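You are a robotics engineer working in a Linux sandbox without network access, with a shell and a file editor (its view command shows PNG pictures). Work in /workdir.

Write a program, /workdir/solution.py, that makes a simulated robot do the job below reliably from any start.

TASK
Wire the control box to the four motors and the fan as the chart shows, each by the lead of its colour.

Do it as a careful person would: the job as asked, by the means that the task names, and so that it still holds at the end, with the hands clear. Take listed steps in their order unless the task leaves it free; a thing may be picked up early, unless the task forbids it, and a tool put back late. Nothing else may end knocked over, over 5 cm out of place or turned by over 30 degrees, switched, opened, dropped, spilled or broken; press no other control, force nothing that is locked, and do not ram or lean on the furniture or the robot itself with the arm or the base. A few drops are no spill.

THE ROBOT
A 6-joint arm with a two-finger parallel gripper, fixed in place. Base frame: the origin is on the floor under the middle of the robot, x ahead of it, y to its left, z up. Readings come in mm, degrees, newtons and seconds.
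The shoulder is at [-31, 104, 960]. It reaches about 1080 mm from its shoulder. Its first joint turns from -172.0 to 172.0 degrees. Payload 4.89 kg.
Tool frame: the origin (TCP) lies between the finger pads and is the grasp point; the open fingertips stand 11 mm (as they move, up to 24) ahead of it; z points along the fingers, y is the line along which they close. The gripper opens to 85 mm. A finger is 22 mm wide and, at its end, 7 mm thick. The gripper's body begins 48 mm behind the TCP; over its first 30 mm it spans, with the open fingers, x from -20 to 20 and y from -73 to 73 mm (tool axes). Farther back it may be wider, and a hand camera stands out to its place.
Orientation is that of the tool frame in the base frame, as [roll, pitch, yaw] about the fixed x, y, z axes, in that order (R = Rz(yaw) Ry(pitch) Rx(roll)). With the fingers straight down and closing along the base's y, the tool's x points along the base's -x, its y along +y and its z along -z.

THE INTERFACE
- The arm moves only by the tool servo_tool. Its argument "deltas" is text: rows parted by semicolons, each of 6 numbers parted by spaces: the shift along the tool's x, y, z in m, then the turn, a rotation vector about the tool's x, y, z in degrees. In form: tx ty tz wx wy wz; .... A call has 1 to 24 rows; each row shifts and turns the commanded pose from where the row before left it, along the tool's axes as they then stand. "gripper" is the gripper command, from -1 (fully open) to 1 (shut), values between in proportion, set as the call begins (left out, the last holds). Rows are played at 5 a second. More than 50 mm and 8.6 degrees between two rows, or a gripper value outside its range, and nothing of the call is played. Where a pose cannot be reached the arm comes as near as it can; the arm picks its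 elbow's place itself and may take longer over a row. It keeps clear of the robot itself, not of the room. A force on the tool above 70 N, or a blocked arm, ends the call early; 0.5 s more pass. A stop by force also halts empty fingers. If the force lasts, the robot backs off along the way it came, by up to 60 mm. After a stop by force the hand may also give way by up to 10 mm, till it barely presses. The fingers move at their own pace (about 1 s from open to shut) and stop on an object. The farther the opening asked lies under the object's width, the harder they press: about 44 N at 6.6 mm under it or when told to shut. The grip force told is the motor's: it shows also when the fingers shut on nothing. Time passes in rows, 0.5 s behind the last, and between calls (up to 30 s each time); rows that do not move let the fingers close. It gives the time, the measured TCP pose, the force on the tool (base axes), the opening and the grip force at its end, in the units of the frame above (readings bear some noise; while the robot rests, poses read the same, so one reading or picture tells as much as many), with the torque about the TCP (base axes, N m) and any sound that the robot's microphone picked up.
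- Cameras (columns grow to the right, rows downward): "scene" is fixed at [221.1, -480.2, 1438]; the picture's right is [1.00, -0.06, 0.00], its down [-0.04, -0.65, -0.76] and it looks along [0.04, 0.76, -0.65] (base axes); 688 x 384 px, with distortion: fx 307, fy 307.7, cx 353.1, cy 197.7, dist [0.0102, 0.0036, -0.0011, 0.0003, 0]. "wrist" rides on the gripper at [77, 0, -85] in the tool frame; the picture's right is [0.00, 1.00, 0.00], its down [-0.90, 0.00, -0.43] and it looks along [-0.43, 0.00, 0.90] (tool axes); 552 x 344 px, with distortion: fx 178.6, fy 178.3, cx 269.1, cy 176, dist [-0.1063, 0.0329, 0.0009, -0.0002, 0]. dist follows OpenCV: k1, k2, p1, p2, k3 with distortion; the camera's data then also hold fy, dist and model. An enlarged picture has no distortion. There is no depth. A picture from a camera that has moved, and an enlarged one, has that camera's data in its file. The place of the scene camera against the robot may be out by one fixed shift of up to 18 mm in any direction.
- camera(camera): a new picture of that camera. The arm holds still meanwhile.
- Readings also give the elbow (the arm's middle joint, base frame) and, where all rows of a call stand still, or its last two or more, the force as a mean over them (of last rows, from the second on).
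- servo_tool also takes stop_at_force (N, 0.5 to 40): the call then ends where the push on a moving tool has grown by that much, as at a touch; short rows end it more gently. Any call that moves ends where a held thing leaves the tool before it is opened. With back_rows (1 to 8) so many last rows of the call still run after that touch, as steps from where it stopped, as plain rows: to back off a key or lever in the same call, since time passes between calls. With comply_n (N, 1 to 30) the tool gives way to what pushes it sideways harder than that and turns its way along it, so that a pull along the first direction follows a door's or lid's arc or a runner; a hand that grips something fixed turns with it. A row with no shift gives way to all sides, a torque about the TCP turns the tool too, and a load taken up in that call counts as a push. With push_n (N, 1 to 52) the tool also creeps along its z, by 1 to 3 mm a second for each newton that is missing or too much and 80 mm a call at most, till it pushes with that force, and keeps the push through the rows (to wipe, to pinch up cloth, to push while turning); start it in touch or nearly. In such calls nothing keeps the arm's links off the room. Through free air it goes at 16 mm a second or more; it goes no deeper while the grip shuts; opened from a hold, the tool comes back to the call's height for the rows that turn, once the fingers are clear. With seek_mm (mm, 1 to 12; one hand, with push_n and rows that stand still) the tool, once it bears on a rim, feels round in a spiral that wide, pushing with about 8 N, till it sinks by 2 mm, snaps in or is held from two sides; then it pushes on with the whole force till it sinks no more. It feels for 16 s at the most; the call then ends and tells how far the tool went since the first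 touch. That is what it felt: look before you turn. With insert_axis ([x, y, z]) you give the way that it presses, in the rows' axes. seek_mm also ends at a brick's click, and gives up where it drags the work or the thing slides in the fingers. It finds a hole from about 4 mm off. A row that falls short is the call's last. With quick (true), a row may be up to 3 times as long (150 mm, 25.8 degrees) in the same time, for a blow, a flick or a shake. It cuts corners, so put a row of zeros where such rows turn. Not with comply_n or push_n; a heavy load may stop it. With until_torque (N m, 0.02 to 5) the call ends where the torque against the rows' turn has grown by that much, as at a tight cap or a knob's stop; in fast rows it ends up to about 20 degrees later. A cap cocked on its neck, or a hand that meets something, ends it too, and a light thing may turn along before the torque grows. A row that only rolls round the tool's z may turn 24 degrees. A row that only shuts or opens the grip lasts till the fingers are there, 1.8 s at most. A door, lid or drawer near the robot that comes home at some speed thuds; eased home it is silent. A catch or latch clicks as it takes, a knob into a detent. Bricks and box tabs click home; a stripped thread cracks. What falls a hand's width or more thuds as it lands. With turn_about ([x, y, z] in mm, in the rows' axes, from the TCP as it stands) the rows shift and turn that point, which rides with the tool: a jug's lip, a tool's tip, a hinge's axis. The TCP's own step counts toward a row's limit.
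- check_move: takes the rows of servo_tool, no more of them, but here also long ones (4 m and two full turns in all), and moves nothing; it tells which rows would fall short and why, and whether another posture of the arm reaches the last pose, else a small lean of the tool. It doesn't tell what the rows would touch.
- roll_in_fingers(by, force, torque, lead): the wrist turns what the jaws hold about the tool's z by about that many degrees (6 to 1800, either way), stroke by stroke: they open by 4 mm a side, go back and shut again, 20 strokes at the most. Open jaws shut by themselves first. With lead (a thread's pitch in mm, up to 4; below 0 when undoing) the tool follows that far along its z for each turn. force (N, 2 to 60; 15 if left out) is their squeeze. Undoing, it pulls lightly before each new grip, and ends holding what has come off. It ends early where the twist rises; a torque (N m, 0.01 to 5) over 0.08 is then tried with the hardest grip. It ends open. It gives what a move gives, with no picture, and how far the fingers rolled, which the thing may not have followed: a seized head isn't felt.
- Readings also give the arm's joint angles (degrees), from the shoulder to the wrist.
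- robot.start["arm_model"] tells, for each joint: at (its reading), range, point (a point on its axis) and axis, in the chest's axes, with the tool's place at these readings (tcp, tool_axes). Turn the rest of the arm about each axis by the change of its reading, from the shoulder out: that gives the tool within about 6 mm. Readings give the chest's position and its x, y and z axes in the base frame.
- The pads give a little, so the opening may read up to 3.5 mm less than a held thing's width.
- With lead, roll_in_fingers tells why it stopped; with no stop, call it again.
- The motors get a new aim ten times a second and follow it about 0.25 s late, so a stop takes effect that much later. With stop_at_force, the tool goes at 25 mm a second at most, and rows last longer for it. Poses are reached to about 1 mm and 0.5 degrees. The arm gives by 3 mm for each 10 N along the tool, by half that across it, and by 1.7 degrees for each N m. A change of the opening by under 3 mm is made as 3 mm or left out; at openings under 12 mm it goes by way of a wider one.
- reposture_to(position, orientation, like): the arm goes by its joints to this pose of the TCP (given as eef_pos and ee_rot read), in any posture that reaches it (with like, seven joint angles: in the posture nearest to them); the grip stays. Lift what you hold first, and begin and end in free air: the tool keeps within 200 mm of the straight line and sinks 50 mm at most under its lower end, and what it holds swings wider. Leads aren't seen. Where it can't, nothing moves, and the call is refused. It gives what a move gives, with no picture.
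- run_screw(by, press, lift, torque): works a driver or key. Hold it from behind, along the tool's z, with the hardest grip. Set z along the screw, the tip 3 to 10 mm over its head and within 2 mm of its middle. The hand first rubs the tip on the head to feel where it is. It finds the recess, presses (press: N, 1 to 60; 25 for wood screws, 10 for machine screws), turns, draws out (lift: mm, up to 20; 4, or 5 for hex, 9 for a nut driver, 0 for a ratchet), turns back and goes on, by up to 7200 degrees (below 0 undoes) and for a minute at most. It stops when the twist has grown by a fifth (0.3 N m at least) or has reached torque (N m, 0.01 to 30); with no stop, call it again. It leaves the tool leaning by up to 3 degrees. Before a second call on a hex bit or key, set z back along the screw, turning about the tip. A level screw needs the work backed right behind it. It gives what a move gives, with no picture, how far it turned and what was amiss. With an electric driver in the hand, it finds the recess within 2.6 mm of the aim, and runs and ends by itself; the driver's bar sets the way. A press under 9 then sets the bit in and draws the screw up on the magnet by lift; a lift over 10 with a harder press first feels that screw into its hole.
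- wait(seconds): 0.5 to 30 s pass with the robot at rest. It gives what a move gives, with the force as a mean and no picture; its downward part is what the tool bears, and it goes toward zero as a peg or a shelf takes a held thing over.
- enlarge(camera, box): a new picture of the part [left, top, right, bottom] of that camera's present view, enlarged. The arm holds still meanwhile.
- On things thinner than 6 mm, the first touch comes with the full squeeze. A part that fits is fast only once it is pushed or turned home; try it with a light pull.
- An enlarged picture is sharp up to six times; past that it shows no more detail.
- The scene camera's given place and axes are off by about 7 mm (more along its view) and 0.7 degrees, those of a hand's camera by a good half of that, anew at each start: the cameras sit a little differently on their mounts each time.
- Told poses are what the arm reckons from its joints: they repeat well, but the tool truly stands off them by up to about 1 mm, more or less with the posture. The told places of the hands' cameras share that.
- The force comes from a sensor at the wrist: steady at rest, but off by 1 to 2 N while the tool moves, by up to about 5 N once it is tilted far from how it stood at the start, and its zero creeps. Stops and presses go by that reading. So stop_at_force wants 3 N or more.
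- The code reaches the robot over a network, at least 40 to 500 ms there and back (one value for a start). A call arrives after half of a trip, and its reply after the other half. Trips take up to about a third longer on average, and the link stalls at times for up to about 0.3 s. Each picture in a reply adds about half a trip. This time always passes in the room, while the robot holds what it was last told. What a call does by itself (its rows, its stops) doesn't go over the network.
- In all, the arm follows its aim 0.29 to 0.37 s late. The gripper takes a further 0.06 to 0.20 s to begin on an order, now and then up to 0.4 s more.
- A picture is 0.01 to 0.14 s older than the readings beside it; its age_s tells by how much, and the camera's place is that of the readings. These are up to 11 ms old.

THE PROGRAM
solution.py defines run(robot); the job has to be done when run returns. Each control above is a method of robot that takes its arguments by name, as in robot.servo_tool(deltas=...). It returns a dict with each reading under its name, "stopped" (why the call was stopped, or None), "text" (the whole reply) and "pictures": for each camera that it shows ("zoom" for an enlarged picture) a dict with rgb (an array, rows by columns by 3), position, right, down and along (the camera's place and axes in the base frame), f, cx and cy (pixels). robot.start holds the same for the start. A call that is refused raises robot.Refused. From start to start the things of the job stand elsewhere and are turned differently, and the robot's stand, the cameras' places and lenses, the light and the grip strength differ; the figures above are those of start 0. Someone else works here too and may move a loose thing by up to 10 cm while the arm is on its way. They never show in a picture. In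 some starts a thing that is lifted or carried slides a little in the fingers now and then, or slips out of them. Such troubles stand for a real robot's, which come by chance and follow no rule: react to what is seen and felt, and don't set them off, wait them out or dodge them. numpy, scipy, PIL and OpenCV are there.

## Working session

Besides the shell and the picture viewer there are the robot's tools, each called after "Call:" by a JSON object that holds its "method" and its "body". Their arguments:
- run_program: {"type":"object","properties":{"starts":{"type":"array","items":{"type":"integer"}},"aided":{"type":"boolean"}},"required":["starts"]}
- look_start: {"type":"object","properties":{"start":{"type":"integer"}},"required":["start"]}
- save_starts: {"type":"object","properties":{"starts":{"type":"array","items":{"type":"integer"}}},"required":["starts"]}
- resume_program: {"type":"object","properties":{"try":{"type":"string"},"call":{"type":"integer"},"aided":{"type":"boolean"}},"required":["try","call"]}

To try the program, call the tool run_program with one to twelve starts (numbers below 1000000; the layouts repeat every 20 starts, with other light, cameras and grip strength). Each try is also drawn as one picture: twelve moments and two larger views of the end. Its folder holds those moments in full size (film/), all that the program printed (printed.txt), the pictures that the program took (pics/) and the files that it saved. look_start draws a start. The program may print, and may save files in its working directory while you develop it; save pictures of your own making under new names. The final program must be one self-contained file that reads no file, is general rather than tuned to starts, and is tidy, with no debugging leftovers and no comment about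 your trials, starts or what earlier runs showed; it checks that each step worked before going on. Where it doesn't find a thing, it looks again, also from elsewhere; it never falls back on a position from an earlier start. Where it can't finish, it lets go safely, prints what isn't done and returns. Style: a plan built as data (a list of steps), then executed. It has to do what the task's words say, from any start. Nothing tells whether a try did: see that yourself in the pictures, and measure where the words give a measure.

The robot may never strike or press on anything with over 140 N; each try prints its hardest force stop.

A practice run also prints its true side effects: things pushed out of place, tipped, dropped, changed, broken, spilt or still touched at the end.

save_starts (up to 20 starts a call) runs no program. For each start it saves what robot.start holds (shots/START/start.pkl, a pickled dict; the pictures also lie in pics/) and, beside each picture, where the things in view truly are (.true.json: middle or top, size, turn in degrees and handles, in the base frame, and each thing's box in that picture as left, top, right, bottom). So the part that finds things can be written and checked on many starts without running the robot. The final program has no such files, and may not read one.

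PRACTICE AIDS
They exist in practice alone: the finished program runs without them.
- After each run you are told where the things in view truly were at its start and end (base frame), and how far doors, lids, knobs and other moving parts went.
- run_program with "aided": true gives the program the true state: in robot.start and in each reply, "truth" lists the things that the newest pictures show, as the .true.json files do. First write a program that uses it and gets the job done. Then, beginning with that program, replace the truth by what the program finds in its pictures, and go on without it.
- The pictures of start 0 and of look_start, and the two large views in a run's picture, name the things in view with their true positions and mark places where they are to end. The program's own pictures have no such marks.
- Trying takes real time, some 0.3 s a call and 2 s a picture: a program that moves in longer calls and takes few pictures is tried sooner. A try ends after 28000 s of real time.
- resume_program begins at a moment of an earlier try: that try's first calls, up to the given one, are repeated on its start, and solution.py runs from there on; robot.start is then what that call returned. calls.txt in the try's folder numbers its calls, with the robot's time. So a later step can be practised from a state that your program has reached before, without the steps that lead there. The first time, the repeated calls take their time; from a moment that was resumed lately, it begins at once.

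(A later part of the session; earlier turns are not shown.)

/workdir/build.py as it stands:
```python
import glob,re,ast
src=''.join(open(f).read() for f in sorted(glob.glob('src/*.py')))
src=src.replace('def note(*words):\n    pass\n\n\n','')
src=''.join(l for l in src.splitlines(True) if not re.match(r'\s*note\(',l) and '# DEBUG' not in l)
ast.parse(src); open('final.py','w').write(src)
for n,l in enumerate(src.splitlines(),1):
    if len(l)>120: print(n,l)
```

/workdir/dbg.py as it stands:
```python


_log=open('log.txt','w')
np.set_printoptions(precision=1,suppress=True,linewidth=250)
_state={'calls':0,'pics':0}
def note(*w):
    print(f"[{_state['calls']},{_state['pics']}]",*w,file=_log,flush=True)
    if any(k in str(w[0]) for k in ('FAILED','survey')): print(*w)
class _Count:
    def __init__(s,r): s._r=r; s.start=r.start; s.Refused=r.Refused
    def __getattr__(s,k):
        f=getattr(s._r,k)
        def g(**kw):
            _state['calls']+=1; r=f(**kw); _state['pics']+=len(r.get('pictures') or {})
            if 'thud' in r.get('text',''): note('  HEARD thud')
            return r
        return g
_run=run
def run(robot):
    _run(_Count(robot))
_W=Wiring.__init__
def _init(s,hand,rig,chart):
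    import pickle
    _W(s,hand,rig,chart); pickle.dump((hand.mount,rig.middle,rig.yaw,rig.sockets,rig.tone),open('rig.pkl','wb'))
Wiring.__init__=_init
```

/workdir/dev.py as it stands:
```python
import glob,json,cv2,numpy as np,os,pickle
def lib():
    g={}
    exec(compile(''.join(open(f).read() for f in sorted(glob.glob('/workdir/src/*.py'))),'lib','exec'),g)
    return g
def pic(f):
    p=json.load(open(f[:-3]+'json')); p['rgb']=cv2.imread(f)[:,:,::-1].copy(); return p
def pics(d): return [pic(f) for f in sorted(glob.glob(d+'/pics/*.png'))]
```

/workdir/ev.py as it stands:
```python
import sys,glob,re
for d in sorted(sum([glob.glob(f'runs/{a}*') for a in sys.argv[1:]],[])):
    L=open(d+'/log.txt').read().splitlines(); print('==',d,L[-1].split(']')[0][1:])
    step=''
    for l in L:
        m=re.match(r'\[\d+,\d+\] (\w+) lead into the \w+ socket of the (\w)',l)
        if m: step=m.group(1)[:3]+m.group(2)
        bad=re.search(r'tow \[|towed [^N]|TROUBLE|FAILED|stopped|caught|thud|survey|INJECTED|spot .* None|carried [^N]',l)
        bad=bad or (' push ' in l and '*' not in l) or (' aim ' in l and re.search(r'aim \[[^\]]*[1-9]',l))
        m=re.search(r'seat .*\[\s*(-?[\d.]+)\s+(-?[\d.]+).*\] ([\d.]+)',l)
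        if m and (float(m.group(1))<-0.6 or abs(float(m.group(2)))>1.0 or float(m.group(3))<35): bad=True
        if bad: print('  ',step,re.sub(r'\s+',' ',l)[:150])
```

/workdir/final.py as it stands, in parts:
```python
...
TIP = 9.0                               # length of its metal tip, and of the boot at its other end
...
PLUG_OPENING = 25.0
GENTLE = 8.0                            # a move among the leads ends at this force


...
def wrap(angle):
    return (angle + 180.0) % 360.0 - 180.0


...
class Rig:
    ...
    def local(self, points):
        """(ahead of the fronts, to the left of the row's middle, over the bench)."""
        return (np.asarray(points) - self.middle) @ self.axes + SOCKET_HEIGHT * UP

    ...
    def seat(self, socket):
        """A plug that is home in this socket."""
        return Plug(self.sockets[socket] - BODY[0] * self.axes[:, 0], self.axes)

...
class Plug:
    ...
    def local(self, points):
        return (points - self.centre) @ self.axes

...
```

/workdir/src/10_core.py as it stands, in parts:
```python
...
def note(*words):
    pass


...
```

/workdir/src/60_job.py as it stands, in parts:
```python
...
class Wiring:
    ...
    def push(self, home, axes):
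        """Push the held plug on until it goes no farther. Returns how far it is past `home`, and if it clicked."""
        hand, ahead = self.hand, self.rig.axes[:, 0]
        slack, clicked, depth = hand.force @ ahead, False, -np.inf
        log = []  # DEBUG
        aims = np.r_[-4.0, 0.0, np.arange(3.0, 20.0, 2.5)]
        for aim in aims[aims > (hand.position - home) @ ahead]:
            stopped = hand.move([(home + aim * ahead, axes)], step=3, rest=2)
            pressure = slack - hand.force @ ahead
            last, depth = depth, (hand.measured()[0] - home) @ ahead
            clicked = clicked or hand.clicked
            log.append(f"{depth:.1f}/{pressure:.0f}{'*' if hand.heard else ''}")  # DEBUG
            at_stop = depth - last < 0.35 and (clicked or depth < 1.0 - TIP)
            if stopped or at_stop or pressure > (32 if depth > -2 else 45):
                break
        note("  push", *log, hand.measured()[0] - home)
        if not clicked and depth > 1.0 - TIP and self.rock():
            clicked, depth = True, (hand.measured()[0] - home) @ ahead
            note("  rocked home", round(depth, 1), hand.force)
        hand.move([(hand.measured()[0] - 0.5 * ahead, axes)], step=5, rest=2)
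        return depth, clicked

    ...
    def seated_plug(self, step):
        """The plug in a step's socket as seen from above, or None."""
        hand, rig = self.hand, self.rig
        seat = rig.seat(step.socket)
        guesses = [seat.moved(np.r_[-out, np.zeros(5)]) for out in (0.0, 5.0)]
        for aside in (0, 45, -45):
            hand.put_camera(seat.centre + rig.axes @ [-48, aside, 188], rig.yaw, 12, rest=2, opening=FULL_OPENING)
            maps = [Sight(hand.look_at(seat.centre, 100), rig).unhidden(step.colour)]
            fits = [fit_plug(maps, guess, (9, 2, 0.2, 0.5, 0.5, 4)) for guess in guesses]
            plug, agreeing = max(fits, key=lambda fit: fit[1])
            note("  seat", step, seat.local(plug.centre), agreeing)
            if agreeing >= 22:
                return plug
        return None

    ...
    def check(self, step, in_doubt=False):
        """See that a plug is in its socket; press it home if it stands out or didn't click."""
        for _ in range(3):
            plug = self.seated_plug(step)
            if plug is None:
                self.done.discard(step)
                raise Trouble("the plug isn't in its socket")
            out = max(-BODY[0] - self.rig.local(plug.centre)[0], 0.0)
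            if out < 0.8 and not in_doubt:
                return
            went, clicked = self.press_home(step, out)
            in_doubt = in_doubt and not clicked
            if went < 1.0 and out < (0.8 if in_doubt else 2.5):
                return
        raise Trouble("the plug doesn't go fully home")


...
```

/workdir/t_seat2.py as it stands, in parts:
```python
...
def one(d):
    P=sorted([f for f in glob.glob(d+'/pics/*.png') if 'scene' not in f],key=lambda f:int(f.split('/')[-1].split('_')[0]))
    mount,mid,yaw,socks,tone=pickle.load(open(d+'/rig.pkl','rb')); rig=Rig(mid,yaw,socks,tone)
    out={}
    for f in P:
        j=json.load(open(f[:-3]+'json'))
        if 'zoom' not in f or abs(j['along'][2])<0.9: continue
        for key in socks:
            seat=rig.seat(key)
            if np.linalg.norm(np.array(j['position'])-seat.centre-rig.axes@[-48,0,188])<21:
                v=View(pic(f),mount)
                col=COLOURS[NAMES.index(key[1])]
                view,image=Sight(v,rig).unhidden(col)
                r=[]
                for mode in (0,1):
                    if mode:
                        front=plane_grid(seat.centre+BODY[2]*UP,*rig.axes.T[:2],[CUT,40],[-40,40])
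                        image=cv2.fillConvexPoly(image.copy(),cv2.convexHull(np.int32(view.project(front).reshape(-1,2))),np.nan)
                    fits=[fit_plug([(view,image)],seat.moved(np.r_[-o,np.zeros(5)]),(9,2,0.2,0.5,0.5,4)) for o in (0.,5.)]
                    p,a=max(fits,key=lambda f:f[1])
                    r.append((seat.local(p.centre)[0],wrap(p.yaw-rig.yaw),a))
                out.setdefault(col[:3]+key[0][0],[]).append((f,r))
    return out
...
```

```bash
cd /workdir && sed -i "s/if 'zoom' not in f or abs(j\['along'\]\[2\])<0.9: continue/if 'zoom' not in f or abs(j['along'][1])>0.12: continue/" t_seat2.py && time OMP_NUM_THREADS=1 python t_seat2.py 026 028
```

```text
runs/026_start41
   0 blab  0.2/ 0.1  0.2/ 0.3|blal  0.1/ 0.2  0.4/ 0.1|blub  0.4/-0.1  0.5/ 0.1|blul  1.9/-0.1  1.8/-0.2|greb  0.4/-0.1  0.1/-0.1|grel  0.4/-0.1  0.5/-0.2|redb  0.2/-0.1  0.2/-0.4|redl  2.0/-0.1  1.8/-0.1|yelb  0.3/ 0.1  0.4/ 0.2|yell  0.5/-0.1  0.8/-0.3
   1 blab  0.1/ 0.1  0.1/ 0.3|blal  0.1/ 0.1  0.4/ 0.1|blub  1.9/ 0.0  1.9/ 0.2|blul  1.7/-0.1  1.7/-0.1|greb  1.8/-0.0  1.6/-0.0|grel  1.7/-0.1  1.7/-0.3|redb  1.8/-0.1  1.7/-0.4|redl  2.0/-0.2  1.7/-0.1|yelb  1.6/ 0.0  1.6/ 0.1|yell  1.7/-0.1  1.9/-0.3
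    least agreeing [np.float64(44.0), np.float64(40.0)]
runs/026_start42
   0 blab -0.1/ 0.4  0.0/ 0.9|blal  0.3/ 0.0  0.1/ 0.1|blub  0.2/-0.1  0.4/ 0.3|blul  2.1/-0.2  2.2/-0.3|greb  0.3/ 0.1  0.4/-0.2|grel  0.2/-0.1  1.4/ 0.0|redb  0.2/-0.2  0.1/-0.8|redl  1.7/ 0.2  2.0/ 0.2|yelb  0.5/ 0.1  0.4/ 0.3|yell  0.7/ 0.0  0.9/-0.3
   1 blab -0.1/ 0.4 -0.1/ 1.0|blal  0.1/ 0.0  0.0/ 0.2|blub  1.4/ 0.1  1.6/ 0.3|blul  1.9/-0.4  2.0/-0.0|greb  1.5/ 0.2  1.5/-0.2|grel  1.4/-0.1  1.6/ 0.0|redb  0.7/-0.0  0.6/-0.8|redl  1.6/ 0.1  1.8/ 0.0|yelb  1.5/ 0.1  1.5/ 0.2|yell  1.7/ 0.1  1.8/-0.0
    least agreeing [np.float64(43.0), np.float64(37.0)]
runs/026_start43
   0 blab  0.0/-0.0  3.5/-0.1|blal -0.3/ 0.1  3.2/-0.4|blub  0.2/ 0.1  0.4/ 0.4|blul  0.9/-0.1  1.0/-0.2|greb  0.3/-0.1  0.3/-0.0|grel  0.3/ 0.1  0.5/-0.3|redb  0.1/-0.1  0.5/-0.6|redl -0.7/-0.2 -0.7/ 1.1|yelb  0.8/-0.1  0.5/ 0.1|yell  0.7/-0.2  0.9/-0.3
   1 blab -0.0/ 0.0 -0.2/ 0.1|blal -0.4/ 0.0 -0.3/-0.3|blub  0.9/ 0.1  1.0/ 0.3|blul  1.1/-0.1  1.3/-0.1|greb  0.9/ 0.0  0.8/ 0.0|grel  0.4/ 0.1  0.7/-0.2|redb  0.7/-0.0  1.0/-0.5|redl -0.2/-0.2 -0.3/ 1.1|yelb  1.2/-0.0  0.9/ 0.2|yell  0.9/-0.2  1.1/-0.2
    least agreeing [np.float64(46.0), np.float64(41.0)]
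runs/026_start44
   0 blab  0.4/ 0.3  0.4/ 0.5|blal  0.4/-0.2  0.6/-0.2|blub  0.3/ 0.5  0.3/ 0.7|blul  2.3/-0.1  2.1/-0.6|greb  0.6/-0.2  0.9/-0.5|grel  0.9/-0.0  0.7/ 0.0|redb  0.4/-0.0  0.8/ 0.1|redl  0.8/-0.1  0.7/ 0.2|yelb  0.6/ 0.3  0.3/ 0.3|yell  1.0/ 0.1  1.1/-0.5
   1 blab  0.3/ 0.2  0.2/ 0.6|blal  0.3/-0.2  0.6/-0.2|blub  1.9/ 0.5  1.6/ 0.8|blul  2.1/-0.0  1.9/-0.4|greb  1.8/-0.2  1.9/-0.6|grel  1.9/-0.1  1.8/-0.1|redb  1.8/ 0.0  2.3/ 0.1|redl  2.0/ 0.0  2.0/ 0.0|yelb  1.6/ 0.4  1.4/ 0.3|yell  2.1/ 0.0  2.1/-0.3
    least agreeing [np.float64(43.0), np.float64(38.0)]
runs/026_start45
   0 blab  0.2/ 0.1  0.1/ 0.4|blal  0.5/-0.0  0.5/ 0.0|blub  0.4/ 0.0  0.4/ 0.1|blul -0.5/-0.1 -0.5/-1.4|greb  0.3/-0.1  0.5/ 0.0|grel  0.2/-0.3  0.5/-0.0|redb  0.1/-0.0  0.4/-0.4|redl  0.7/-0.2|yelb  0.4/ 0.1  0.5/ 0.1|yell  0.9/ 0.1  0.9/-0.2
   1 blab  0.1/ 0.1  0.1/ 0.5|blal  0.4/-0.1  0.5/-0.0|blub  1.8/ 0.1  1.8/ 0.1|blul  0.3/-0.1  0.4/-1.4|greb  1.5/-0.1  1.8/ 0.0|grel  1.5/-0.2  1.7/-0.1|redb  0.8/ 0.0  1.1/-0.4|redl  0.6/-0.2|yelb  1.5/ 0.1  1.5/ 0.0|yell  2.1/ 0.0  2.1/-0.2
    least agreeing [np.float64(46.0), np.float64(36.0)]
runs/026_start47
   0 blab  0.2/ 0.6  3.8/ 0.5|blal  2.7/ 0.3  0.0/-0.7|blub  0.5/ 0.3  0.4/ 0.4|blul  1.0/ 0.4  0.7/-0.3|greb  0.7/ 0.2  0.5/-0.1|grel  1.6/-0.1  1.5/-0.1|redb  0.4/-0.0  0.6/ 0.0|redl  1.0/-0.2  0.8/ 0.2|yelb  0.3/ 0.4  0.4/ 0.5|yell  1.5/ 0.4  1.1/-0.8
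   1 blab  0.2/ 0.6 -0.0/ 0.7|blal -0.2/ 0.4 -0.0/-0.6|blub  1.5/ 0.4  1.4/ 0.4|blul  0.9/ 0.2  0.7/-0.3|greb  1.5/ 0.2  1.5/-0.2|grel  1.7/-0.1  1.6/-0.1|redb  1.3/-0.0  1.7/-0.0|redl  2.0/-0.1  1.8/ 0.1|yelb  1.2/ 0.4  1.2/ 0.5|yell  1.3/ 0.2  1.0/-0.8
    least agreeing [np.float64(43.0), np.float64(39.0)]
runs/028_start49
   0 blab  0.2/ 0.2  4.4/ 0.5|blal  1.1/-0.1  1.0/-0.1|blub  0.4/-0.1  0.4/ 0.6|blul  2.3/ 0.0  2.0/-0.4|greb  0.4/-0.0  0.3/-0.2|grel  1.6/-0.2  0.7/-0.1|redb  0.5/-0.1  0.4/-0.4|redl  0.9/-0.0  1.1/-0.1|yelb  0.6/-0.1  0.6/-0.1|yell  1.1/-0.0  0.9/-0.4
   1 blab  0.0/ 0.2  0.0/ 0.7|blal  1.1/-0.1  0.9/-0.1|blub  2.0/-0.1  2.0/ 0.4|blul  2.1/ 0.0  1.8/-0.3|greb  1.6/-0.0  1.5/-0.2|grel  1.8/-0.3  1.7/-0.2|redb  1.9/-0.1  1.8/-0.4|redl  2.3/-0.1  2.5/-0.2|yelb  1.7/ 0.0  1.8/-0.1|yell  2.2/-0.1  2.0/-0.3
    least agreeing [np.float64(43.0), np.float64(38.0)]
runs/028_start50
   0 blab  0.4/ 0.1  0.4/ 0.7|blal  0.3/-0.0  0.5/-0.1|blub  0.3/-0.1  0.5/ 0.1|blul  1.5/-0.1  1.8/-0.5|greb  0.6/ 0.0  0.7/-0.2|grel  1.3/-0.0  0.7/-0.1|redb  0.7/-0.1  0.5/ 0.0|redl  1.0/-0.1  0.1/ 0.2|yelb  0.7/ 0.1  0.7/ 0.3|yell  1.2/-0.1  1.1/-0.4
   1 blab  0.3/ 0.1  0.3/ 0.8|blal  0.3/ 0.0  0.5/-0.0|blub  1.7/-0.1  1.7/ 0.1|blul  1.5/-0.1  1.6/-0.6|greb  1.8/-0.0  1.9/-0.1|grel  1.7/-0.1  1.6/-0.3|redb  1.9/-0.0  1.8/ 0.1|redl  1.2/-0.1  1.0/ 0.2|yelb  1.7/ 0.1  1.7/ 0.3|yell  2.2/-0.1  2.1/-0.5
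    least agreeing [np.float64(45.0), np.float64(40.0)]
runs/028_start51
   0 blab  3.6/ 0.2  3.5/ 0.2|blal -5.6/ 0.2  0.6/ 0.0  2.6/-0.7|blub  0.3/ 0.2  0.1/ 0.2|blul  1.2/-0.2  0.9/-0.4|greb  0.3/-0.1  0.2/-0.1|grel  0.9/-0.3  0.3/-0.2|redb  0.0/-0.1 -0.0/-0.5|redl  0.3/-0.1  0.4/-0.1|yelb  0.4/ 0.2  0.1/ 0.3|yell  0.6/-0.0  0.2/-0.3
   1 blab -3.2/ 0.5 -6.0/ 0.5|blal -0.7/ 0.1 -0.7/ 0.1 -0.7/-0.5|blub  1.2/ 0.3  1.0/ 0.3|blul  1.2/-0.1  1.0/-0.4|greb  1.0/-0.1  1.0/-0.1|grel  1.1/-0.3  1.0/-0.1|redb  0.9/-0.1  0.8/-0.5|redl  1.0/-0.1  1.0/-0.1|yelb  1.1/ 0.2  0.8/ 0.3|yell  1.1/ 0.0  0.9/-0.3
    least agreeing [np.float64(43.0), np.float64(41.0)]
runs/028_start52
   0 blab  0.2/ 0.3  0.1/ 0.5|blal  0.1/ 0.0  0.1/ 0.0|blub  0.7/-0.2  0.6/ 0.2|blul  1.9/-0.1  2.0/-0.5|greb  0.5/-0.0  0.6/-0.1|grel  0.8/ 0.0  0.4/-0.0|redb  0.9/-0.0  0.6/-0.1|redl  1.1/ 0.2  0.9/ 0.2|yelb  0.6/ 0.1  0.5/ 0.2|yell  0.7/ 0.1  0.6/-0.2
   1 blab  0.2/ 0.3  0.1/ 0.5|blal  0.1/ 0.0  0.1/ 0.0|blub  2.0/-0.2  1.9/ 0.1|blul  1.7/-0.2  1.8/-0.5|greb  1.8/-0.0  2.0/-0.1|grel  2.1/ 0.0  1.7/-0.0|redb  2.4/-0.0  1.9/-0.1|redl  1.3/ 0.1  1.4/ 0.1|yelb  1.8/ 0.1  1.6/ 0.3|yell  1.8/ 0.1  1.5/-0.2
    least agreeing [np.float64(44.0), np.float64(38.0)]
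runs/028_start53
   0 blab  0.4/ 0.4  0.3/ 0.3|blal  0.3/ 0.0  0.5/-0.4|blub  0.5/ 0.0  0.4/ 0.1|blul  2.0/-0.0  2.0/-0.4|greb  0.5/-0.1  0.3/-0.1|grel  0.6/-0.1  0.5/-0.3|redb -0.4/-0.1 -2.5/ 3.9 -0.2/-0.1|redl  0.5/ 0.0  0.0/ 3.2|yelb  0.5/ 0.0  0.6/ 0.3|yell  0.6/-0.1  0.7/-0.2
   1 blab  0.3/ 0.5  0.3/ 0.3|blal  0.2/ 0.0  0.4/-0.3|blub  2.2/-0.1  2.0/ 0.0|blul  1.8/-0.2  1.9/-0.5|greb  2.0/-0.1  1.9/-0.1|grel  2.0/-0.1  2.0/-0.3|redb  0.9/-0.1 -1.4/ 3.9  1.1/-0.1|redl  2.1/-0.1  1.4/ 3.2|yelb  2.0/-0.0  2.0/ 0.3|yell  2.1/-0.1  2.0/-0.5
    least agreeing [np.float64(44.0), np.float64(38.0)]
runs/028_start54
   0 blab  0.4/ 0.4  0.0/ 0.3|blal  3.8/-0.1 -0.4/-0.2|blub  0.6/ 0.2  0.2/ 0.3|blul  2.0/-0.2  1.9/-0.4|greb  0.4/-0.2  0.3/-0.3|grel  0.8/-0.1  0.9/-0.1|redb  0.1/-0.2  0.3/-0.4|redl  0.7/-0.1  1.8/ 0.4|yelb  0.7/-0.1  0.8/ 0.4|yell  0.3/-0.2  0.4/-0.2
   1 blab  0.4/ 0.4 -0.0/ 0.4|blal -0.3/ 0.2 -0.4/-0.2|blub  1.8/ 0.2  1.6/ 0.2|blul  1.9/-0.4  1.8/-0.5|greb  1.6/-0.1  1.4/-0.2|grel  2.0/-0.1  2.1/-0.1|redb  1.6/-0.3  1.6/-0.4|redl  2.0/-0.1  1.9/ 0.2|yelb  1.8/-0.1  2.0/ 0.4|yell  1.4/-0.2  1.3/-0.1
    least agreeing [np.float64(44.0), np.float64(38.0)]
real	0m16.007s
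user	0m28.673s
sys	0m0.579s
```

```bash
cd /workdir && cp final.py final_v1.py && python - <<'EOF'
p='src/60_job.py'; s=open(p).read()
a='''            at_stop = depth - last < 0.35 and (clicked or depth < 1.0 - TIP)
'''
assert a in s
s=s.replace(a,'''            at_stop = depth - last < 0.35 and ((clicked and pressure > FIRM) or depth < 1.0 - TIP)
''')
a='''        """See that a plug is in its socket; press it home if it stands out or didn't click."""
        for _ in range(3):
'''
assert a in s
s=s.replace(a,'''        """See that a plug is in its socket; press it home if it stands out, sits askew or didn't click."""
        for gap, skew in ((0.3, 1.5), (0.8, 3.0), (0.8, 3.0)):
''')
a='''            if out < 0.8 and not in_doubt:
'''
assert a in s
s=s.replace(a,'''            if out < gap and abs(wrap(plug.yaw - self.rig.yaw)) < skew and not in_doubt:
''')
s=s.replace('''note("  seat", step, seat.local(plug.centre), agreeing)''','''note("  seat", step, seat.local(plug.centre), agreeing, round(wrap(plug.yaw - rig.yaw), 1))''')
open(p,'w').write(s)
p='src/10_core.py'; s=open(p).read()
a='''GENTLE = 8.0                            # a move among the leads ends at this force
'''
s=s.replace(a,a+'''FIRM = 24.0                             # a plug is pushed home with at least this force
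''')
open(p,'w').write(s)
EOF
python build.py; cat src/*.py dbg.py > solution.py; python -c "import ast;ast.parse(open('solution.py').read())"
```

```text
(no output)
```

Call:
{"method": "run_program", "body": {"starts": [73,63,65,62]}}

```text
start 73: the program ran to its end; ended at 864 s after 486 calls; force stops 0; side effects: none; picture: runs/030_start73/film.png
truly, at the start (base frame, mm): red lead middle [509.0, 278.0, 741.0]; red plug middle [622.0, 304.0, 748.0], turned -96.0 degrees; red plug middle [614.0, 228.0, 748.0], turned -96.0 degrees; green lead middle [624.0, 168.0, 743.0]; green plug middle [733.0, 205.0, 748.0], turned -90.0 degrees; green plug middle [733.0, 129.0, 748.0], turned -90.0 degrees; blue lead middle [629.0, 12.0, 743.0]; blue plug middle [724.0, 80.0, 748.0], turned -74.0 degrees; blue plug middle [745.0, 7.0, 748.0], turned -74.0 degrees; yellow lead middle [616.0, -119.0, 743.0]; yellow plug middle [707.0, -47.0, 748.0], turned -70.0 degrees; yellow plug middle [732.0, -118.0, 748.0], turned -70.0 degrees; black lead middle [589.0, -293.0, 743.0]; black plug middle [664.0, -204.0, 748.0], turned -59.0 degrees; black plug middle [702.0, -270.0, 748.0], turned -59.0 degrees
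truly, at the end (base frame, mm): red lead middle [705.0, 228.0, 762.0]; red plug middle [797.0, 360.0, 776.0], turned -90.0 degrees; red plug middle [797.0, 124.0, 775.0], turned -90.0 degrees; green lead middle [689.0, 221.0, 757.0]; green plug middle [797.0, 266.0, 776.0], turned -90.0 degrees; green plug middle [797.0, 168.0, 776.0], turned -90.0 degrees; blue lead middle [694.0, -10.0, 757.0]; blue plug middle [797.0, 80.0, 776.0], turned -89.0 degrees; blue plug middle [797.0, -100.0, 776.0], turned -90.0 degrees; yellow lead middle [694.0, -96.0, 756.0]; yellow plug middle [797.0, -8.0, 776.0], turned -90.0 degrees; yellow plug middle [797.0, -185.0, 776.0], turned -90.0 degrees; black lead middle [722.0, -117.0, 766.0]; black plug middle [797.0, 36.0, 776.0], turned -90.0 degrees; black plug middle [797.0, -270.0, 776.0], turned -90.0 degrees

start 63: the program ran to its end; ended at 634 s after 419 calls; force stops 0; side effects: none; picture: runs/030_start63/film.png
truly, at the start (base frame, mm): red lead middle [562.0, 280.0, 744.0]; red plug middle [678.0, 291.0, 748.0], turned -104.0 degrees; red plug middle [660.0, 217.0, 748.0], turned -104.0 degrees; green lead middle [649.0, 228.0, 743.0]; green plug middle [761.0, 259.0, 748.0], turned -94.0 degrees; green plug middle [756.0, 183.0, 748.0], turned -94.0 degrees; blue lead middle [610.0, 88.0, 743.0]; blue plug middle [726.0, 94.0, 748.0], turned -106.0 degrees; blue plug middle [705.0, 21.0, 748.0], turned -106.0 degrees; yellow lead middle [614.0, -105.0, 743.0]; yellow plug middle [717.0, -51.0, 748.0], turned -81.0 degrees; yellow plug middle [729.0, -126.0, 748.0], turned -81.0 degrees; black lead middle [632.0, -282.0, 743.0]; black plug middle [723.0, -209.0, 748.0], turned -70.0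 degrees; black plug middle [748.0, -281.0, 748.0], turned -70.0 degrees
truly, at the end (base frame, mm): red lead middle [701.0, 242.0, 760.0]; red plug middle [797.0, 360.0, 776.0], turned -90.0 degrees; red plug middle [797.0, 125.0, 776.0], turned -91.0 degrees; green lead middle [690.0, 223.0, 755.0]; green plug middle [797.0, 266.0, 776.0], turned -90.0 degrees; green plug middle [797.0, 168.0, 775.0], turned -90.0 degrees; blue lead middle [694.0, -10.0, 756.0]; blue plug middle [796.0, 80.0, 775.0], turned -90.0 degrees; blue plug middle [797.0, -100.0, 776.0], turned -90.0 degrees; yellow lead middle [694.0, -96.0, 756.0]; yellow plug middle [797.0, -8.0, 776.0], turned -90.0 degrees; yellow plug middle [797.0, -185.0, 776.0], turned -90.0 degrees; black lead middle [722.0, -116.0, 766.0]; black plug middle [797.0, 36.0, 776.0], turned -90.0 degrees; black plug middle [797.0, -270.0, 776.0], turned -91.0 degrees

start 65: the program ran to its end; ended at 652 s after 429 calls; force stops 0; side effects: none; picture: runs/030_start65/film.png
truly, at the start (base frame, mm): red lead middle [605.0, 270.0, 740.0]; red plug middle [689.0, 350.0, 748.0], turned -66.0 degrees; red plug middle [720.0, 280.0, 748.0], turned -66.0 degrees; green lead middle [707.0, 207.0, 743.0]; green plug middle [815.0, 248.0, 748.0], turned -88.0 degrees; green plug middle [817.0, 172.0, 748.0], turned -88.0 degrees; blue lead middle [720.0, 84.0, 743.0]; blue plug middle [827.0, 129.0, 748.0], turned -86.0 degrees; blue plug middle [832.0, 53.0, 748.0], turned -86.0 degrees; yellow lead middle [663.0, -11.0, 743.0]; yellow plug middle [770.0, 34.0, 748.0], turned -86.0 degrees; yellow plug middle [774.0, -42.0, 748.0], turned -86.0 degrees; black lead middle [616.0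, -204.0, 741.0]; black plug middle [727.0, -170.0, 748.0], turned -92.0 degrees; black plug middle [724.0, -246.0, 748.0], turned -92.0 degrees
truly, at the end (base frame, mm): red lead middle [801.0, 292.0, 761.0]; red plug middle [897.0, 410.0, 776.0], turned -90.0 degrees; red plug middle [897.0, 174.0, 776.0], turned -90.0 degrees; green lead middle [790.0, 267.0, 756.0]; green plug middle [897.0, 315.0, 776.0], turned -90.0 degrees; green plug middle [897.0, 218.0, 776.0], turned -90.0 degrees; blue lead middle [794.0, 39.0, 757.0]; blue plug middle [897.0, 130.0, 776.0], turned -90.0 degrees; blue plug middle [897.0, -50.0, 776.0], turned -90.0 degrees; yellow lead middle [794.0, -47.0, 756.0]; yellow plug middle [897.0, 42.0, 776.0], turned -90.0 degrees; yellow plug middle [897.0, -135.0, 776.0], turned -90.0 degrees; black lead middle [822.0, -67.0, 766.0]; black plug middle [897.0, 86.0, 776.0], turned -89.0 degrees; black plug middle [897.0, -220.0, 776.0], turned -90.0 degrees

start 62: the program ran to its end; ended at 785 s after 482 calls; force stops 0; side effects: none; picture: runs/030_start62/film.png
truly, at the start (base frame, mm): red lead middle [573.0, 366.0, 743.0]; red plug middle [677.0, 418.0, 748.0], turned -82.0 degrees; red plug middle [687.0, 343.0, 748.0], turned -82.0 degrees; green lead middle [611.0, 209.0, 743.0]; green plug middle [725.0, 228.0, 748.0], turned -100.0 degrees; green plug middle [712.0, 153.0, 748.0], turned -100.0 degrees; blue lead middle [650.0, 57.0, 743.0]; blue plug middle [766.0, 58.0, 748.0], turned -108.0 degrees; blue plug middle [742.0, -14.0, 748.0], turned -108.0 degrees; yellow lead middle [598.0, -168.0, 744.0]; yellow plug middle [680.0, -86.0, 748.0], turned -67.0 degrees; yellow plug middle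 [712.0, -155.0, 748.0], turned -66.0 degrees; black lead middle [596.0, -222.0, 744.0]; black plug middle [713.0, -230.0, 748.0], turned -112.0 degrees; black plug middle [681.0, -298.0, 748.0], turned -111.0 degrees
truly, at the end (base frame, mm): red lead middle [701.0, 242.0, 761.0]; red plug middle [797.0, 360.0, 776.0], turned -90.0 degrees; red plug middle [797.0, 124.0, 776.0], turned -90.0 degrees; green lead middle [690.0, 220.0, 756.0]; green plug middle [797.0, 265.0, 776.0], turned -90.0 degrees; green plug middle [797.0, 168.0, 776.0], turned -90.0 degrees; blue lead middle [694.0, -9.0, 756.0]; blue plug middle [797.0, 80.0, 776.0], turned -90.0 degrees; blue plug middle [797.0, -100.0, 776.0], turned -90.0 degrees; yellow lead middle [694.0, -97.0, 757.0]; yellow plug middle [797.0, -8.0, 776.0], turned -90.0 degrees; yellow plug middle [797.0, -185.0, 776.0], turned -90.0 degrees; black lead middle [722.0, -117.0, 764.0]; black plug middle [797.0, 36.0, 776.0], turned -89.0 degrees; black plug middle [797.0, -270.0, 776.0], turned -90.0 degrees
```

```bash
cd /workdir && cp final.py solution.py && python ev.py 030; grep -h -E " push |rocked" runs/030*/log.txt | cut -c1-140
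```

```text
== runs/030_start62 480,160
   yelb [155,59] tow [-16. 0. 0.] 0 25.0 0 0 by [-10. -20. 0.] 0
   yelb [175,65] tow [-8. 0. 0.] 0 25.0 0 0 by [-20. -10. 0.] 0
   yelb [197,71] tow [-8. -0. 0.] 0 25.0 0 0 by [ 0. -20. 0.] 0
   blal [301,103] aim [-0.7 0. -0.3] -0.1 [ 0.6 -0.2 0.1]
== runs/030_start63 417,142
== runs/030_start65 427,143
   blal [389,131] aim [-3.8 -0. 2.7] -0.7 [ 0.3 0.4 -0.2]
   blal [392,131] push -11.6/27 -11.2/40 -11.1/48 [-11.1 0. 1.2]
== runs/030_start73 484,151
   greb [308,106] tow [0. 0. 0.] 0 25.0 83 83 by [-50. -30. 0.] 0
   greb [313,106] towed stopped in row 7: [4. 1. 0.]
   greb [315,106] caught on the way up [ 1.9 0. -0.6]
   blab [424,140] seat red lead into the X socket of the box [-2.7 -0.8 0. ] 52.0 3.1
   blab [433,140] push -2.3/7 -0.1/12 0.2/20 0.3/27 0.5/33 [0.5 0.1 0.6]
   blab [447,142] seat red lead into the X socket of the load [-0.2 -1.1 0. ] 52.0 3.2
   blab [456,142] push -0.4/1 -0.2/10 0.6/17 0.6/24 0.8/34 [0.8 0.4 0.4]
[65,29]   push -6.2/7 -3.9/15 0.6/10* 0.6/18 0.7/27 [0.7 0.3 0.4]
[98,39]   push -6.4/8 -4.3/16 -0.6/18* 0.4/17 0.4/27 [ 0.4 -0.4  0.2]
[137,52]   push -5.6/8 -3.6/13 0.5/12* 0.9/17 0.9/27 [ 0.9 -0.3  0.3]
[233,80]   push -6.3/8 -4.4/15 -0.4/15* 0.5/17 0.6/27 [0.6 0.2 0.5]
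[272,93]   push -6.5/7 -4.2/13 -0.5/16 1.2/15* 1.3/24 [1.3 0.  0.5]
[307,103]   push -6.9/8 -4.1/12 -0.2/9* 0.5/16 0.6/23 0.7/33 [ 0.7 -0.2 -0. ]
[346,116]   push -5.7/8 -1.9/10 0.2/12* 0.2/21 0.3/28 [0.3 0.3 0.8]
[379,126]   push -5.9/7 -3.9/13 0.4/10* 0.5/18 0.6/27 [0.6 0.2 0.5]
[420,139]   push -6.2/10 -4.3/15 -0.5/18* 0.4/20 0.4/27 [0.4 0.1 0.4]
[454,149]   push -7.5/10 -5.2/15 -1.0/15* -0.3/18 -0.2/25 [-0.2 -0.   0.6]
[65,29]   push -5.5/7 -3.4/14 0.6/10* 0.6/18 0.7/26 [ 0.7 -0.2  0.1]
[98,39]   push -6.0/7 -3.8/13 0.3/12* 0.7/17 0.7/25 [0.7 0.1 0.2]
[138,52]   push -6.5/8 -4.3/13 -1.1/15 0.8/14* 0.9/24 1.1/33 [ 1.1 -0.4  0.3]
[172,62]   push -6.4/7 -4.9/14 -3.3/21 -0.6/21 0.5/24* 0.8/31 [ 0.8 -0.  -0.3]
[211,75]   push -5.5/7 -3.0/12 0.9/9* 1.1/17 1.2/26 [1.2 0.2 0.7]
[244,85]   push -5.9/7 -3.9/12 0.1/10* 0.2/18 0.4/25 [0.4 0.1 0.5]
[285,98]   push -6.0/5 -3.5/12 0.4/10* 0.7/14 0.7/22 0.9/33 [0.9 0.3 0.5]
[318,108]   push -6.3/8 -4.7/15 0.5/15* 0.7/18 1.0/24 [1.  0.3 0.2]
[358,121]   push -5.6/6 -3.3/11 0.2/9* 0.9/17 0.9/25 [ 0.9 -0.4 -0.2]
[391,131]   push -6.1/9 -4.5/15 0.2/13* 0.4/18 0.5/27 [ 0.5 -0.   0.1]
[65,29]   push -6.2/7 -3.8/15 -0.2/17* 0.6/18 0.7/26 [0.7 0.4 0.2]
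[101,39]   push -6.5/8 -4.6/14 -3.0/20 0.9/17* 1.0/26 [1.  0.  0.4]
[135,49]   push -5.2/6 -3.5/12 0.7/10* 0.8/18 0.8/26 [0.8 0.5 0.3]
[175,62]   push -5.9/8 -3.5/13 0.3/10* 0.4/19 0.5/29 [0.5 0.6 0.4]
[214,75]   push -5.8/9 -4.1/14 0.3/14* 0.6/20 0.7/28 [0.7 0.  0.2]
[247,85]   push -6.3/9 -3.8/15 -2.6/20 1.4/17* 1.4/26 [1.4 0.1 0.2]
[281,95]   push -5.6/6 -3.1/12 0.6/9* 1.0/18 1.0/26 [1.  0.3 0. ]
[322,108]   push -6.1/10 -4.0/16 0.3/16* 0.6/19 0.7/30 [0.7 0.4 0.4]
[361,121]   push -6.2/7 -4.1/15 -0.6/16* 0.6/17 0.7/25 [0.7 0.5 0.6]
[392,131]   push -11.6/27 -11.2/40 -11.1/48 [-11.1   0.    1.2]
[401,132]   push -5.9/9 -3.7/15 -0.5/18* 0.7/19 0.7/27 [ 0.7 -0.1  0.3]
[68,30]   push -5.8/6 -3.6/13 0.5/10* 1.0/16 1.0/23 1.1/31 [ 1.1  0.1 -0.1]
[100,40]   push -6.9/9* -6.7/23 -6.5/29 [-6.5  0.2  0.3]
[142,53]   push -6.1/5 -3.7/12 0.4/12* 1.4/15 1.4/22 1.5/29 [1.5 0.  0.6]
[178,63]   push -6.5/9 -3.7/14 0.4/12* 0.7/17 0.8/25 [ 0.8 -0.   0.1]
[211,73]   push -6.0/7 -3.3/13 0.1/9* 0.5/16 0.5/25 [ 0.5 -0.1  0.4]
[250,86]   push -5.9/7 -4.4/12 0.2/11* 0.6/17 0.7/26 [0.7 0.3 0.5]
[290,99]   push -5.9/7 -3.8/13 0.5/10* 0.8/15 0.8/23 1.0/33 [1.  0.3 0.2]
[344,115]   push -6.3/7 -4.4/13 0.3/13* 0.4/17 0.5/24 [ 0.5  0.  -0.1]
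[383,128]   push -5.9/7 -3.8/13 0.4/9* 0.7/17 0.7/25 [0.7 0.2 0.5]
[416,138]   push -5.8/7 -3.8/13 0.5/13* 0.9/19 0.9/27 [0.9 0.3 0.3]
[433,140]   push -2.3/7 -0.1/12 0.2/20 0.3/27 0.5/33 [0.5 0.1 0.6]
[456,142]   push -0.4/1 -0.2/10 0.6/17 0.6/24 0.8/34 [0.8 0.4 0.4]
```

```bash
cd /workdir && python - <<'EOF'
p='src/60_job.py'; s=open(p).read()
a='''            at_stop = depth - last < 0.35 and ((clicked and pressure > FIRM) or depth < 1.0 - TIP)
            if stopped or at_stop or pressure > (32 if depth > -2 else 45):
                break
'''
assert a in s
s=s.replace(a,'''            at_stop = depth < 1.0 - TIP or (clicked and depth - last < 0.35)
            if stopped or pressure > (FIRM if at_stop else 32 if depth > -2 else 45):
                break
''')
open(p,'w').write(s)
EOF
python build.py && cp final.py solution.py && python -c "import solution" && sed -n '/    def push/,/return depth, clicked/p' solution.py && md5sum solution.py
```

```text
    def push(self, home, axes):
        """Push the held plug on until it goes no farther. Returns how far it is past `home`, and if it clicked."""
        hand, ahead = self.hand, self.rig.axes[:, 0]
        slack, clicked, depth = hand.force @ ahead, False, -np.inf
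        aims = np.r_[-4.0, 0.0, np.arange(3.0, 20.0, 2.5)]
        for aim in aims[aims > (hand.position - home) @ ahead]:
            stopped = hand.move([(home + aim * ahead, axes)], step=3, rest=2)
            pressure = slack - hand.force @ ahead
            last, depth = depth, (hand.measured()[0] - home) @ ahead
            clicked = clicked or hand.clicked
            at_stop = depth < 1.0 - TIP or (clicked and depth - last < 0.35)
            if stopped or pressure > (FIRM if at_stop else 32 if depth > -2 else 45):
                break
        if not clicked and depth > 1.0 - TIP and self.rock():
            clicked, depth = True, (hand.measured()[0] - home) @ ahead
        hand.move([(hand.measured()[0] - 0.5 * ahead, axes)], step=5, rest=2)
        return depth, clicked
dd411fae8292b6755840ca101de72ccb  solution.py
```

Call:
{"method": "run_program", "body": {"starts": [56,57,58,59,60,66]}}

```text
start 56: the program ran to its end; ended at 730 s after 459 calls; force stops 0; side effects: none; picture: runs/031_start56/film.png
truly, at the start (base frame, mm): red lead middle [578.0, 339.0, 743.0]; red plug middle [661.0, 420.0, 748.0], turned -65.0 degrees; red plug middle [693.0, 351.0, 748.0], turned -65.0 degrees; green lead middle [518.0, 211.0, 743.0]; green plug middle [633.0, 227.0, 748.0], turned -101.0 degrees; green plug middle [618.0, 152.0, 748.0], turned -101.0 degrees; blue lead middle [605.0, 41.0, 743.0]; blue plug middle [711.0, 89.0, 748.0], turned -85.0 degrees; blue plug middle [718.0, 14.0, 748.0], turned -85.0 degrees; yellow lead middle [532.0, -76.0, 743.0]; yellow plug middle [648.0, -77.0, 748.0], turned -109.0 degrees; yellow plug middle [622.0, -148.0, 748.0], turned -109.0 degrees; black lead middle [594.0, -205.0,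 743.0]; black plug middle [704.0, -151.0, 748.0], turned -94.0 degrees; black plug middle [699.0, -227.0, 748.0], turned -94.0 degrees
truly, at the end (base frame, mm): red lead middle [651.0, 241.0, 761.0]; red plug middle [747.0, 360.0, 776.0], turned -90.0 degrees; red plug middle [747.0, 124.0, 776.0], turned -90.0 degrees; green lead middle [640.0, 216.0, 756.0]; green plug middle [747.0, 265.0, 776.0], turned -90.0 degrees; green plug middle [747.0, 168.0, 776.0], turned -90.0 degrees; blue lead middle [644.0, -9.0, 756.0]; blue plug middle [747.0, 80.0, 776.0], turned -90.0 degrees; blue plug middle [747.0, -100.0, 776.0], turned -91.0 degrees; yellow lead middle [646.0, -99.0, 753.0]; yellow plug middle [747.0, -8.0, 775.0], turned -90.0 degrees; yellow plug middle [747.0, -185.0, 776.0], turned -90.0 degrees; black lead middle [672.0, -120.0, 763.0]; black plug middle [747.0, 36.0, 776.0], turned -90.0 degrees; black plug middle [747.0, -270.0, 776.0], turned -91.0 degrees

start 57: the program ran to its end; ended at 778 s after 419 calls; force stops 0; side effects: none; picture: runs/031_start57/film.png
truly, at the start (base frame, mm): red lead middle [693.0, 147.0, 743.0]; red plug middle [766.0, 237.0, 748.0], turned -58.0 degrees; red plug middle [806.0, 173.0, 748.0], turned -58.0 degrees; green lead middle [591.0, -59.0, 743.0]; green plug middle [701.0, -25.0, 748.0], turned -92.0 degrees; green plug middle [699.0, -101.0, 748.0], turned -92.0 degrees; blue lead middle [659.0, -121.0, 744.0]; blue plug middle [770.0, -108.0, 748.0], turned -99.0 degrees; blue plug middle [758.0, -183.0, 748.0], turned -99.0 degrees; yellow lead middle [638.0, -329.0, 744.0]; yellow plug middle [723.0, -251.0, 748.0], turned -64.0 degrees; yellow plug middle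 [751.0, -313.0, 748.0], turned -63.0 degrees; black lead middle [690.0, -413.0, 743.0]; black plug middle [807.0, -410.0, 748.0], turned -104.0 degrees; black plug middle [782.0, -481.0, 748.0], turned -109.0 degrees
truly, at the end (base frame, mm): red lead middle [751.0, 91.0, 760.0]; red plug middle [847.0, 210.0, 776.0], turned -90.0 degrees; red plug middle [847.0, -25.0, 776.0], turned -90.0 degrees; green lead middle [748.0, 37.0, 757.0]; green plug middle [847.0, 115.0, 776.0], turned -90.0 degrees; green plug middle [847.0, 18.0, 776.0], turned -89.0 degrees; blue lead middle [762.0, -121.0, 760.0]; blue plug middle [847.0, -70.0, 776.0], turned -90.0 degrees; blue plug middle [847.0, -250.0, 776.0], turned -91.0 degrees; yellow lead middle [744.0, -245.0, 756.0]; yellow plug middle [847.0, -158.0, 776.0], turned -90.0 degrees; yellow plug middle [847.0, -335.0, 776.0], turned -90.0 degrees; black lead middle [772.0, -266.0, 766.0]; black plug middle [847.0, -114.0, 776.0], turned -90.0 degrees; black plug middle [847.0, -420.0, 776.0], turned -90.0 degrees

start 58: the program ran to its end; ended at 840 s after 431 calls; force stops 0; side effects: none; picture: runs/031_start58/film.png
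truly, at the start (base frame, mm): red lead middle [498.0, 271.0, 743.0]; red plug middle [604.0, 318.0, 748.0], turned -85.0 degrees; red plug middle [610.0, 242.0, 748.0], turned -85.0 degrees; green lead middle [598.0, 71.0, 743.0]; green plug middle [705.0, 116.0, 748.0], turned -86.0 degrees; green plug middle [710.0, 40.0, 748.0], turned -86.0 degrees; blue lead middle [562.0, -133.0, 743.0]; blue plug middle [650.0, -61.0, 748.0], turned -68.0 degrees; blue plug middle [679.0, -131.0, 748.0], turned -72.0 degrees; yellow lead middle [534.0, -224.0, 744.0]; yellow plug middle [639.0, -165.0, 748.0], turned -77.0 degrees; yellow plug middle [645.0, -252.0, 748.0], turned -83.0 degrees; black lead middle [596.0, -251.0, 744.0]; black plug middle [712.0, -260.0, 748.0], turned -111.0 degrees; black plug middle [681.0, -328.0, 748.0], turned -115.0 degrees
truly, at the end (base frame, mm): red lead middle [651.0, 142.0, 761.0]; red plug middle [747.0, 260.0, 776.0], turned -90.0 degrees; red plug middle [747.0, 25.0, 776.0], turned -90.0 degrees; green lead middle [640.0, 119.0, 756.0]; green plug middle [747.0, 165.0, 776.0], turned -90.0 degrees; green plug middle [747.0, 68.0, 776.0], turned -90.0 degrees; blue lead middle [644.0, -110.0, 756.0]; blue plug middle [747.0, -20.0, 776.0], turned -90.0 degrees; blue plug middle [747.0, -200.0, 776.0], turned -90.0 degrees; yellow lead middle [657.0, -217.0, 761.0]; yellow plug middle [747.0, -108.0, 776.0], turned -90.0 degrees; yellow plug middle [747.0, -285.0, 776.0], turned -90.0 degrees; black lead middle [672.0, -217.0, 762.0]; black plug middle [747.0, -64.0, 776.0], turned -89.0 degrees; black plug middle [747.0, -370.0, 776.0], turned -90.0 degrees

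start 59: the program ran to its end; ended at 868 s after 497 calls; force stops 0; side effects: none; picture: runs/031_start59/film.png
truly, at the start (base frame, mm): red lead middle [501.0, 243.0, 743.0]; red plug middle [612.0, 277.0, 748.0], turned -92.0 degrees; red plug middle [609.0, 201.0, 748.0], turned -92.0 degrees; green lead middle [536.0, 81.0, 743.0]; green plug middle [648.0, 110.0, 748.0], turned -94.0 degrees; green plug middle [642.0, 35.0, 748.0], turned -94.0 degrees; blue lead middle [588.0, -59.0, 743.0]; blue plug middle [701.0, -33.0, 748.0], turned -96.0 degrees; blue plug middle [693.0, -108.0, 748.0], turned -96.0 degrees; yellow lead middle [511.0, -141.0, 743.0]; yellow plug middle [626.0, -156.0, 748.0], turned -117.0 degrees; yellow plug middle [592.0, -224.0, 748.0], turned -117.0 degrees; black lead middle [533.0, -329.0, 743.0]; black plug middle [640.0, -285.0, 748.0], turned -87.0 degrees; black plug middle [644.0, -361.0, 748.0], turned -87.0 degrees
truly, at the end (base frame, mm): red lead middle [651.0, 142.0, 761.0]; red plug middle [747.0, 260.0, 776.0], turned -90.0 degrees; red plug middle [747.0, 24.0, 776.0], turned -91.0 degrees; green lead middle [640.0, 119.0, 756.0]; green plug middle [747.0, 165.0, 776.0], turned -90.0 degrees; green plug middle [747.0, 69.0, 776.0], turned -90.0 degrees; blue lead middle [644.0, -111.0, 756.0]; blue plug middle [747.0, -20.0, 776.0], turned -89.0 degrees; blue plug middle [747.0, -200.0, 776.0], turned -90.0 degrees; yellow lead middle [644.0, -192.0, 756.0]; yellow plug middle [747.0, -108.0, 775.0], turned -90.0 degrees; yellow plug middle [747.0, -285.0, 776.0], turned -90.0 degrees; black lead middle [672.0, -217.0, 763.0]; black plug middle [747.0, -64.0, 776.0], turned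 -89.0 degrees; black plug middle [747.0, -370.0, 775.0], turned -90.0 degrees

start 60: the program ran to its end; ended at 797 s after 509 calls; force stops 0; side effects: none; picture: runs/031_start60/film.png
truly, at the start (base frame, mm): red lead middle [534.0, 335.0, 743.0]; red plug middle [631.0, 396.0, 748.0], turned -78.0 degrees; red plug middle [650.0, 322.0, 748.0], turned -76.0 degrees; green lead middle [494.0, 224.0, 743.0]; green plug middle [605.0, 257.0, 748.0], turned -89.0 degrees; green plug middle [601.0, 184.0, 748.0], turned -95.0 degrees; blue lead middle [547.0, 38.0, 743.0]; blue plug middle [647.0, 97.0, 748.0], turned -79.0 degrees; blue plug middle [662.0, 23.0, 748.0], turned -79.0 degrees; yellow lead middle [457.0, -132.0, 743.0]; yellow plug middle [554.0, -69.0, 748.0], turned -77.0 degrees; yellow plug middle [572.0, -143.0, 748.0], turned -77.0 degrees; black lead middle [552.0, -217.0, 743.0]; black plug middle [655.0, -163.0, 748.0], turned -81.0 degrees; black plug middle [666.0, -238.0, 748.0], turned -81.0 degrees
truly, at the end (base frame, mm): red lead middle [601.0, 242.0, 761.0]; red plug middle [697.0, 360.0, 776.0], turned -90.0 degrees; red plug middle [697.0, 125.0, 776.0], turned -91.0 degrees; green lead middle [590.0, 218.0, 756.0]; green plug middle [697.0, 265.0, 776.0], turned -90.0 degrees; green plug middle [697.0, 168.0, 776.0], turned -90.0 degrees; blue lead middle [594.0, -8.0, 757.0]; blue plug middle [697.0, 80.0, 776.0], turned -89.0 degrees; blue plug middle [697.0, -100.0, 776.0], turned -91.0 degrees; yellow lead middle [598.0, -82.0, 757.0]; yellow plug middle [697.0, -8.0, 776.0], turned -90.0 degrees; yellow plug middle [697.0, -185.0, 775.0], turned -90.0 degrees; black lead middle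 [622.0, -116.0, 764.0]; black plug middle [697.0, 36.0, 776.0], turned -90.0 degrees; black plug middle [697.0, -270.0, 776.0], turned -90.0 degrees

start 66: the program ran to its end; ended at 717 s after 465 calls; force stops 0; side effects: none; picture: runs/031_start66/film.png
truly, at the start (base frame, mm): red lead middle [590.0, 521.0, 743.0]; red plug middle [704.0, 502.0, 748.0], turned -119.0 degrees; red plug middle [668.0, 435.0, 748.0], turned -119.0 degrees; green lead middle [506.0, 165.0, 743.0]; green plug middle [616.0, 200.0, 748.0], turned -92.0 degrees; green plug middle [614.0, 124.0, 748.0], turned -92.0 degrees; blue lead middle [577.0, 145.0, 744.0]; blue plug middle [695.0, 148.0, 748.0], turned -111.0 degrees; blue plug middle [668.0, 77.0, 748.0], turned -111.0 degrees; yellow lead middle [571.0, -68.0, 743.0]; yellow plug middle [687.0, -67.0, 748.0], turned -109.0 degrees; yellow plug middle [663.0, -139.0, 748.0], turned -109.0 degrees; black lead middle [503.0, -181.0, 743.0]; black plug middle [618.0, -193.0, 748.0], turned -115.0 degrees; black plug middle [586.0, -262.0, 748.0], turned -115.0 degrees
truly, at the end (base frame, mm): red lead middle [651.0, 292.0, 761.0]; red plug middle [747.0, 410.0, 776.0], turned -90.0 degrees; red plug middle [747.0, 174.0, 776.0], turned -90.0 degrees; green lead middle [642.0, 266.0, 757.0]; green plug middle [747.0, 315.0, 776.0], turned -90.0 degrees; green plug middle [747.0, 218.0, 775.0], turned -90.0 degrees; blue lead middle [644.0, 37.0, 758.0]; blue plug middle [747.0, 130.0, 776.0], turned -90.0 degrees; blue plug middle [747.0, -50.0, 776.0], turned -90.0 degrees; yellow lead middle [644.0, -47.0, 756.0]; yellow plug middle [747.0, 42.0, 776.0], turned -90.0 degrees; yellow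 plug middle [747.0, -135.0, 776.0], turned -90.0 degrees; black lead middle [672.0, -66.0, 766.0]; black plug middle [747.0, 86.0, 776.0], turned -90.0 degrees; black plug middle [747.0, -220.0, 776.0], turned -90.0 degrees
```

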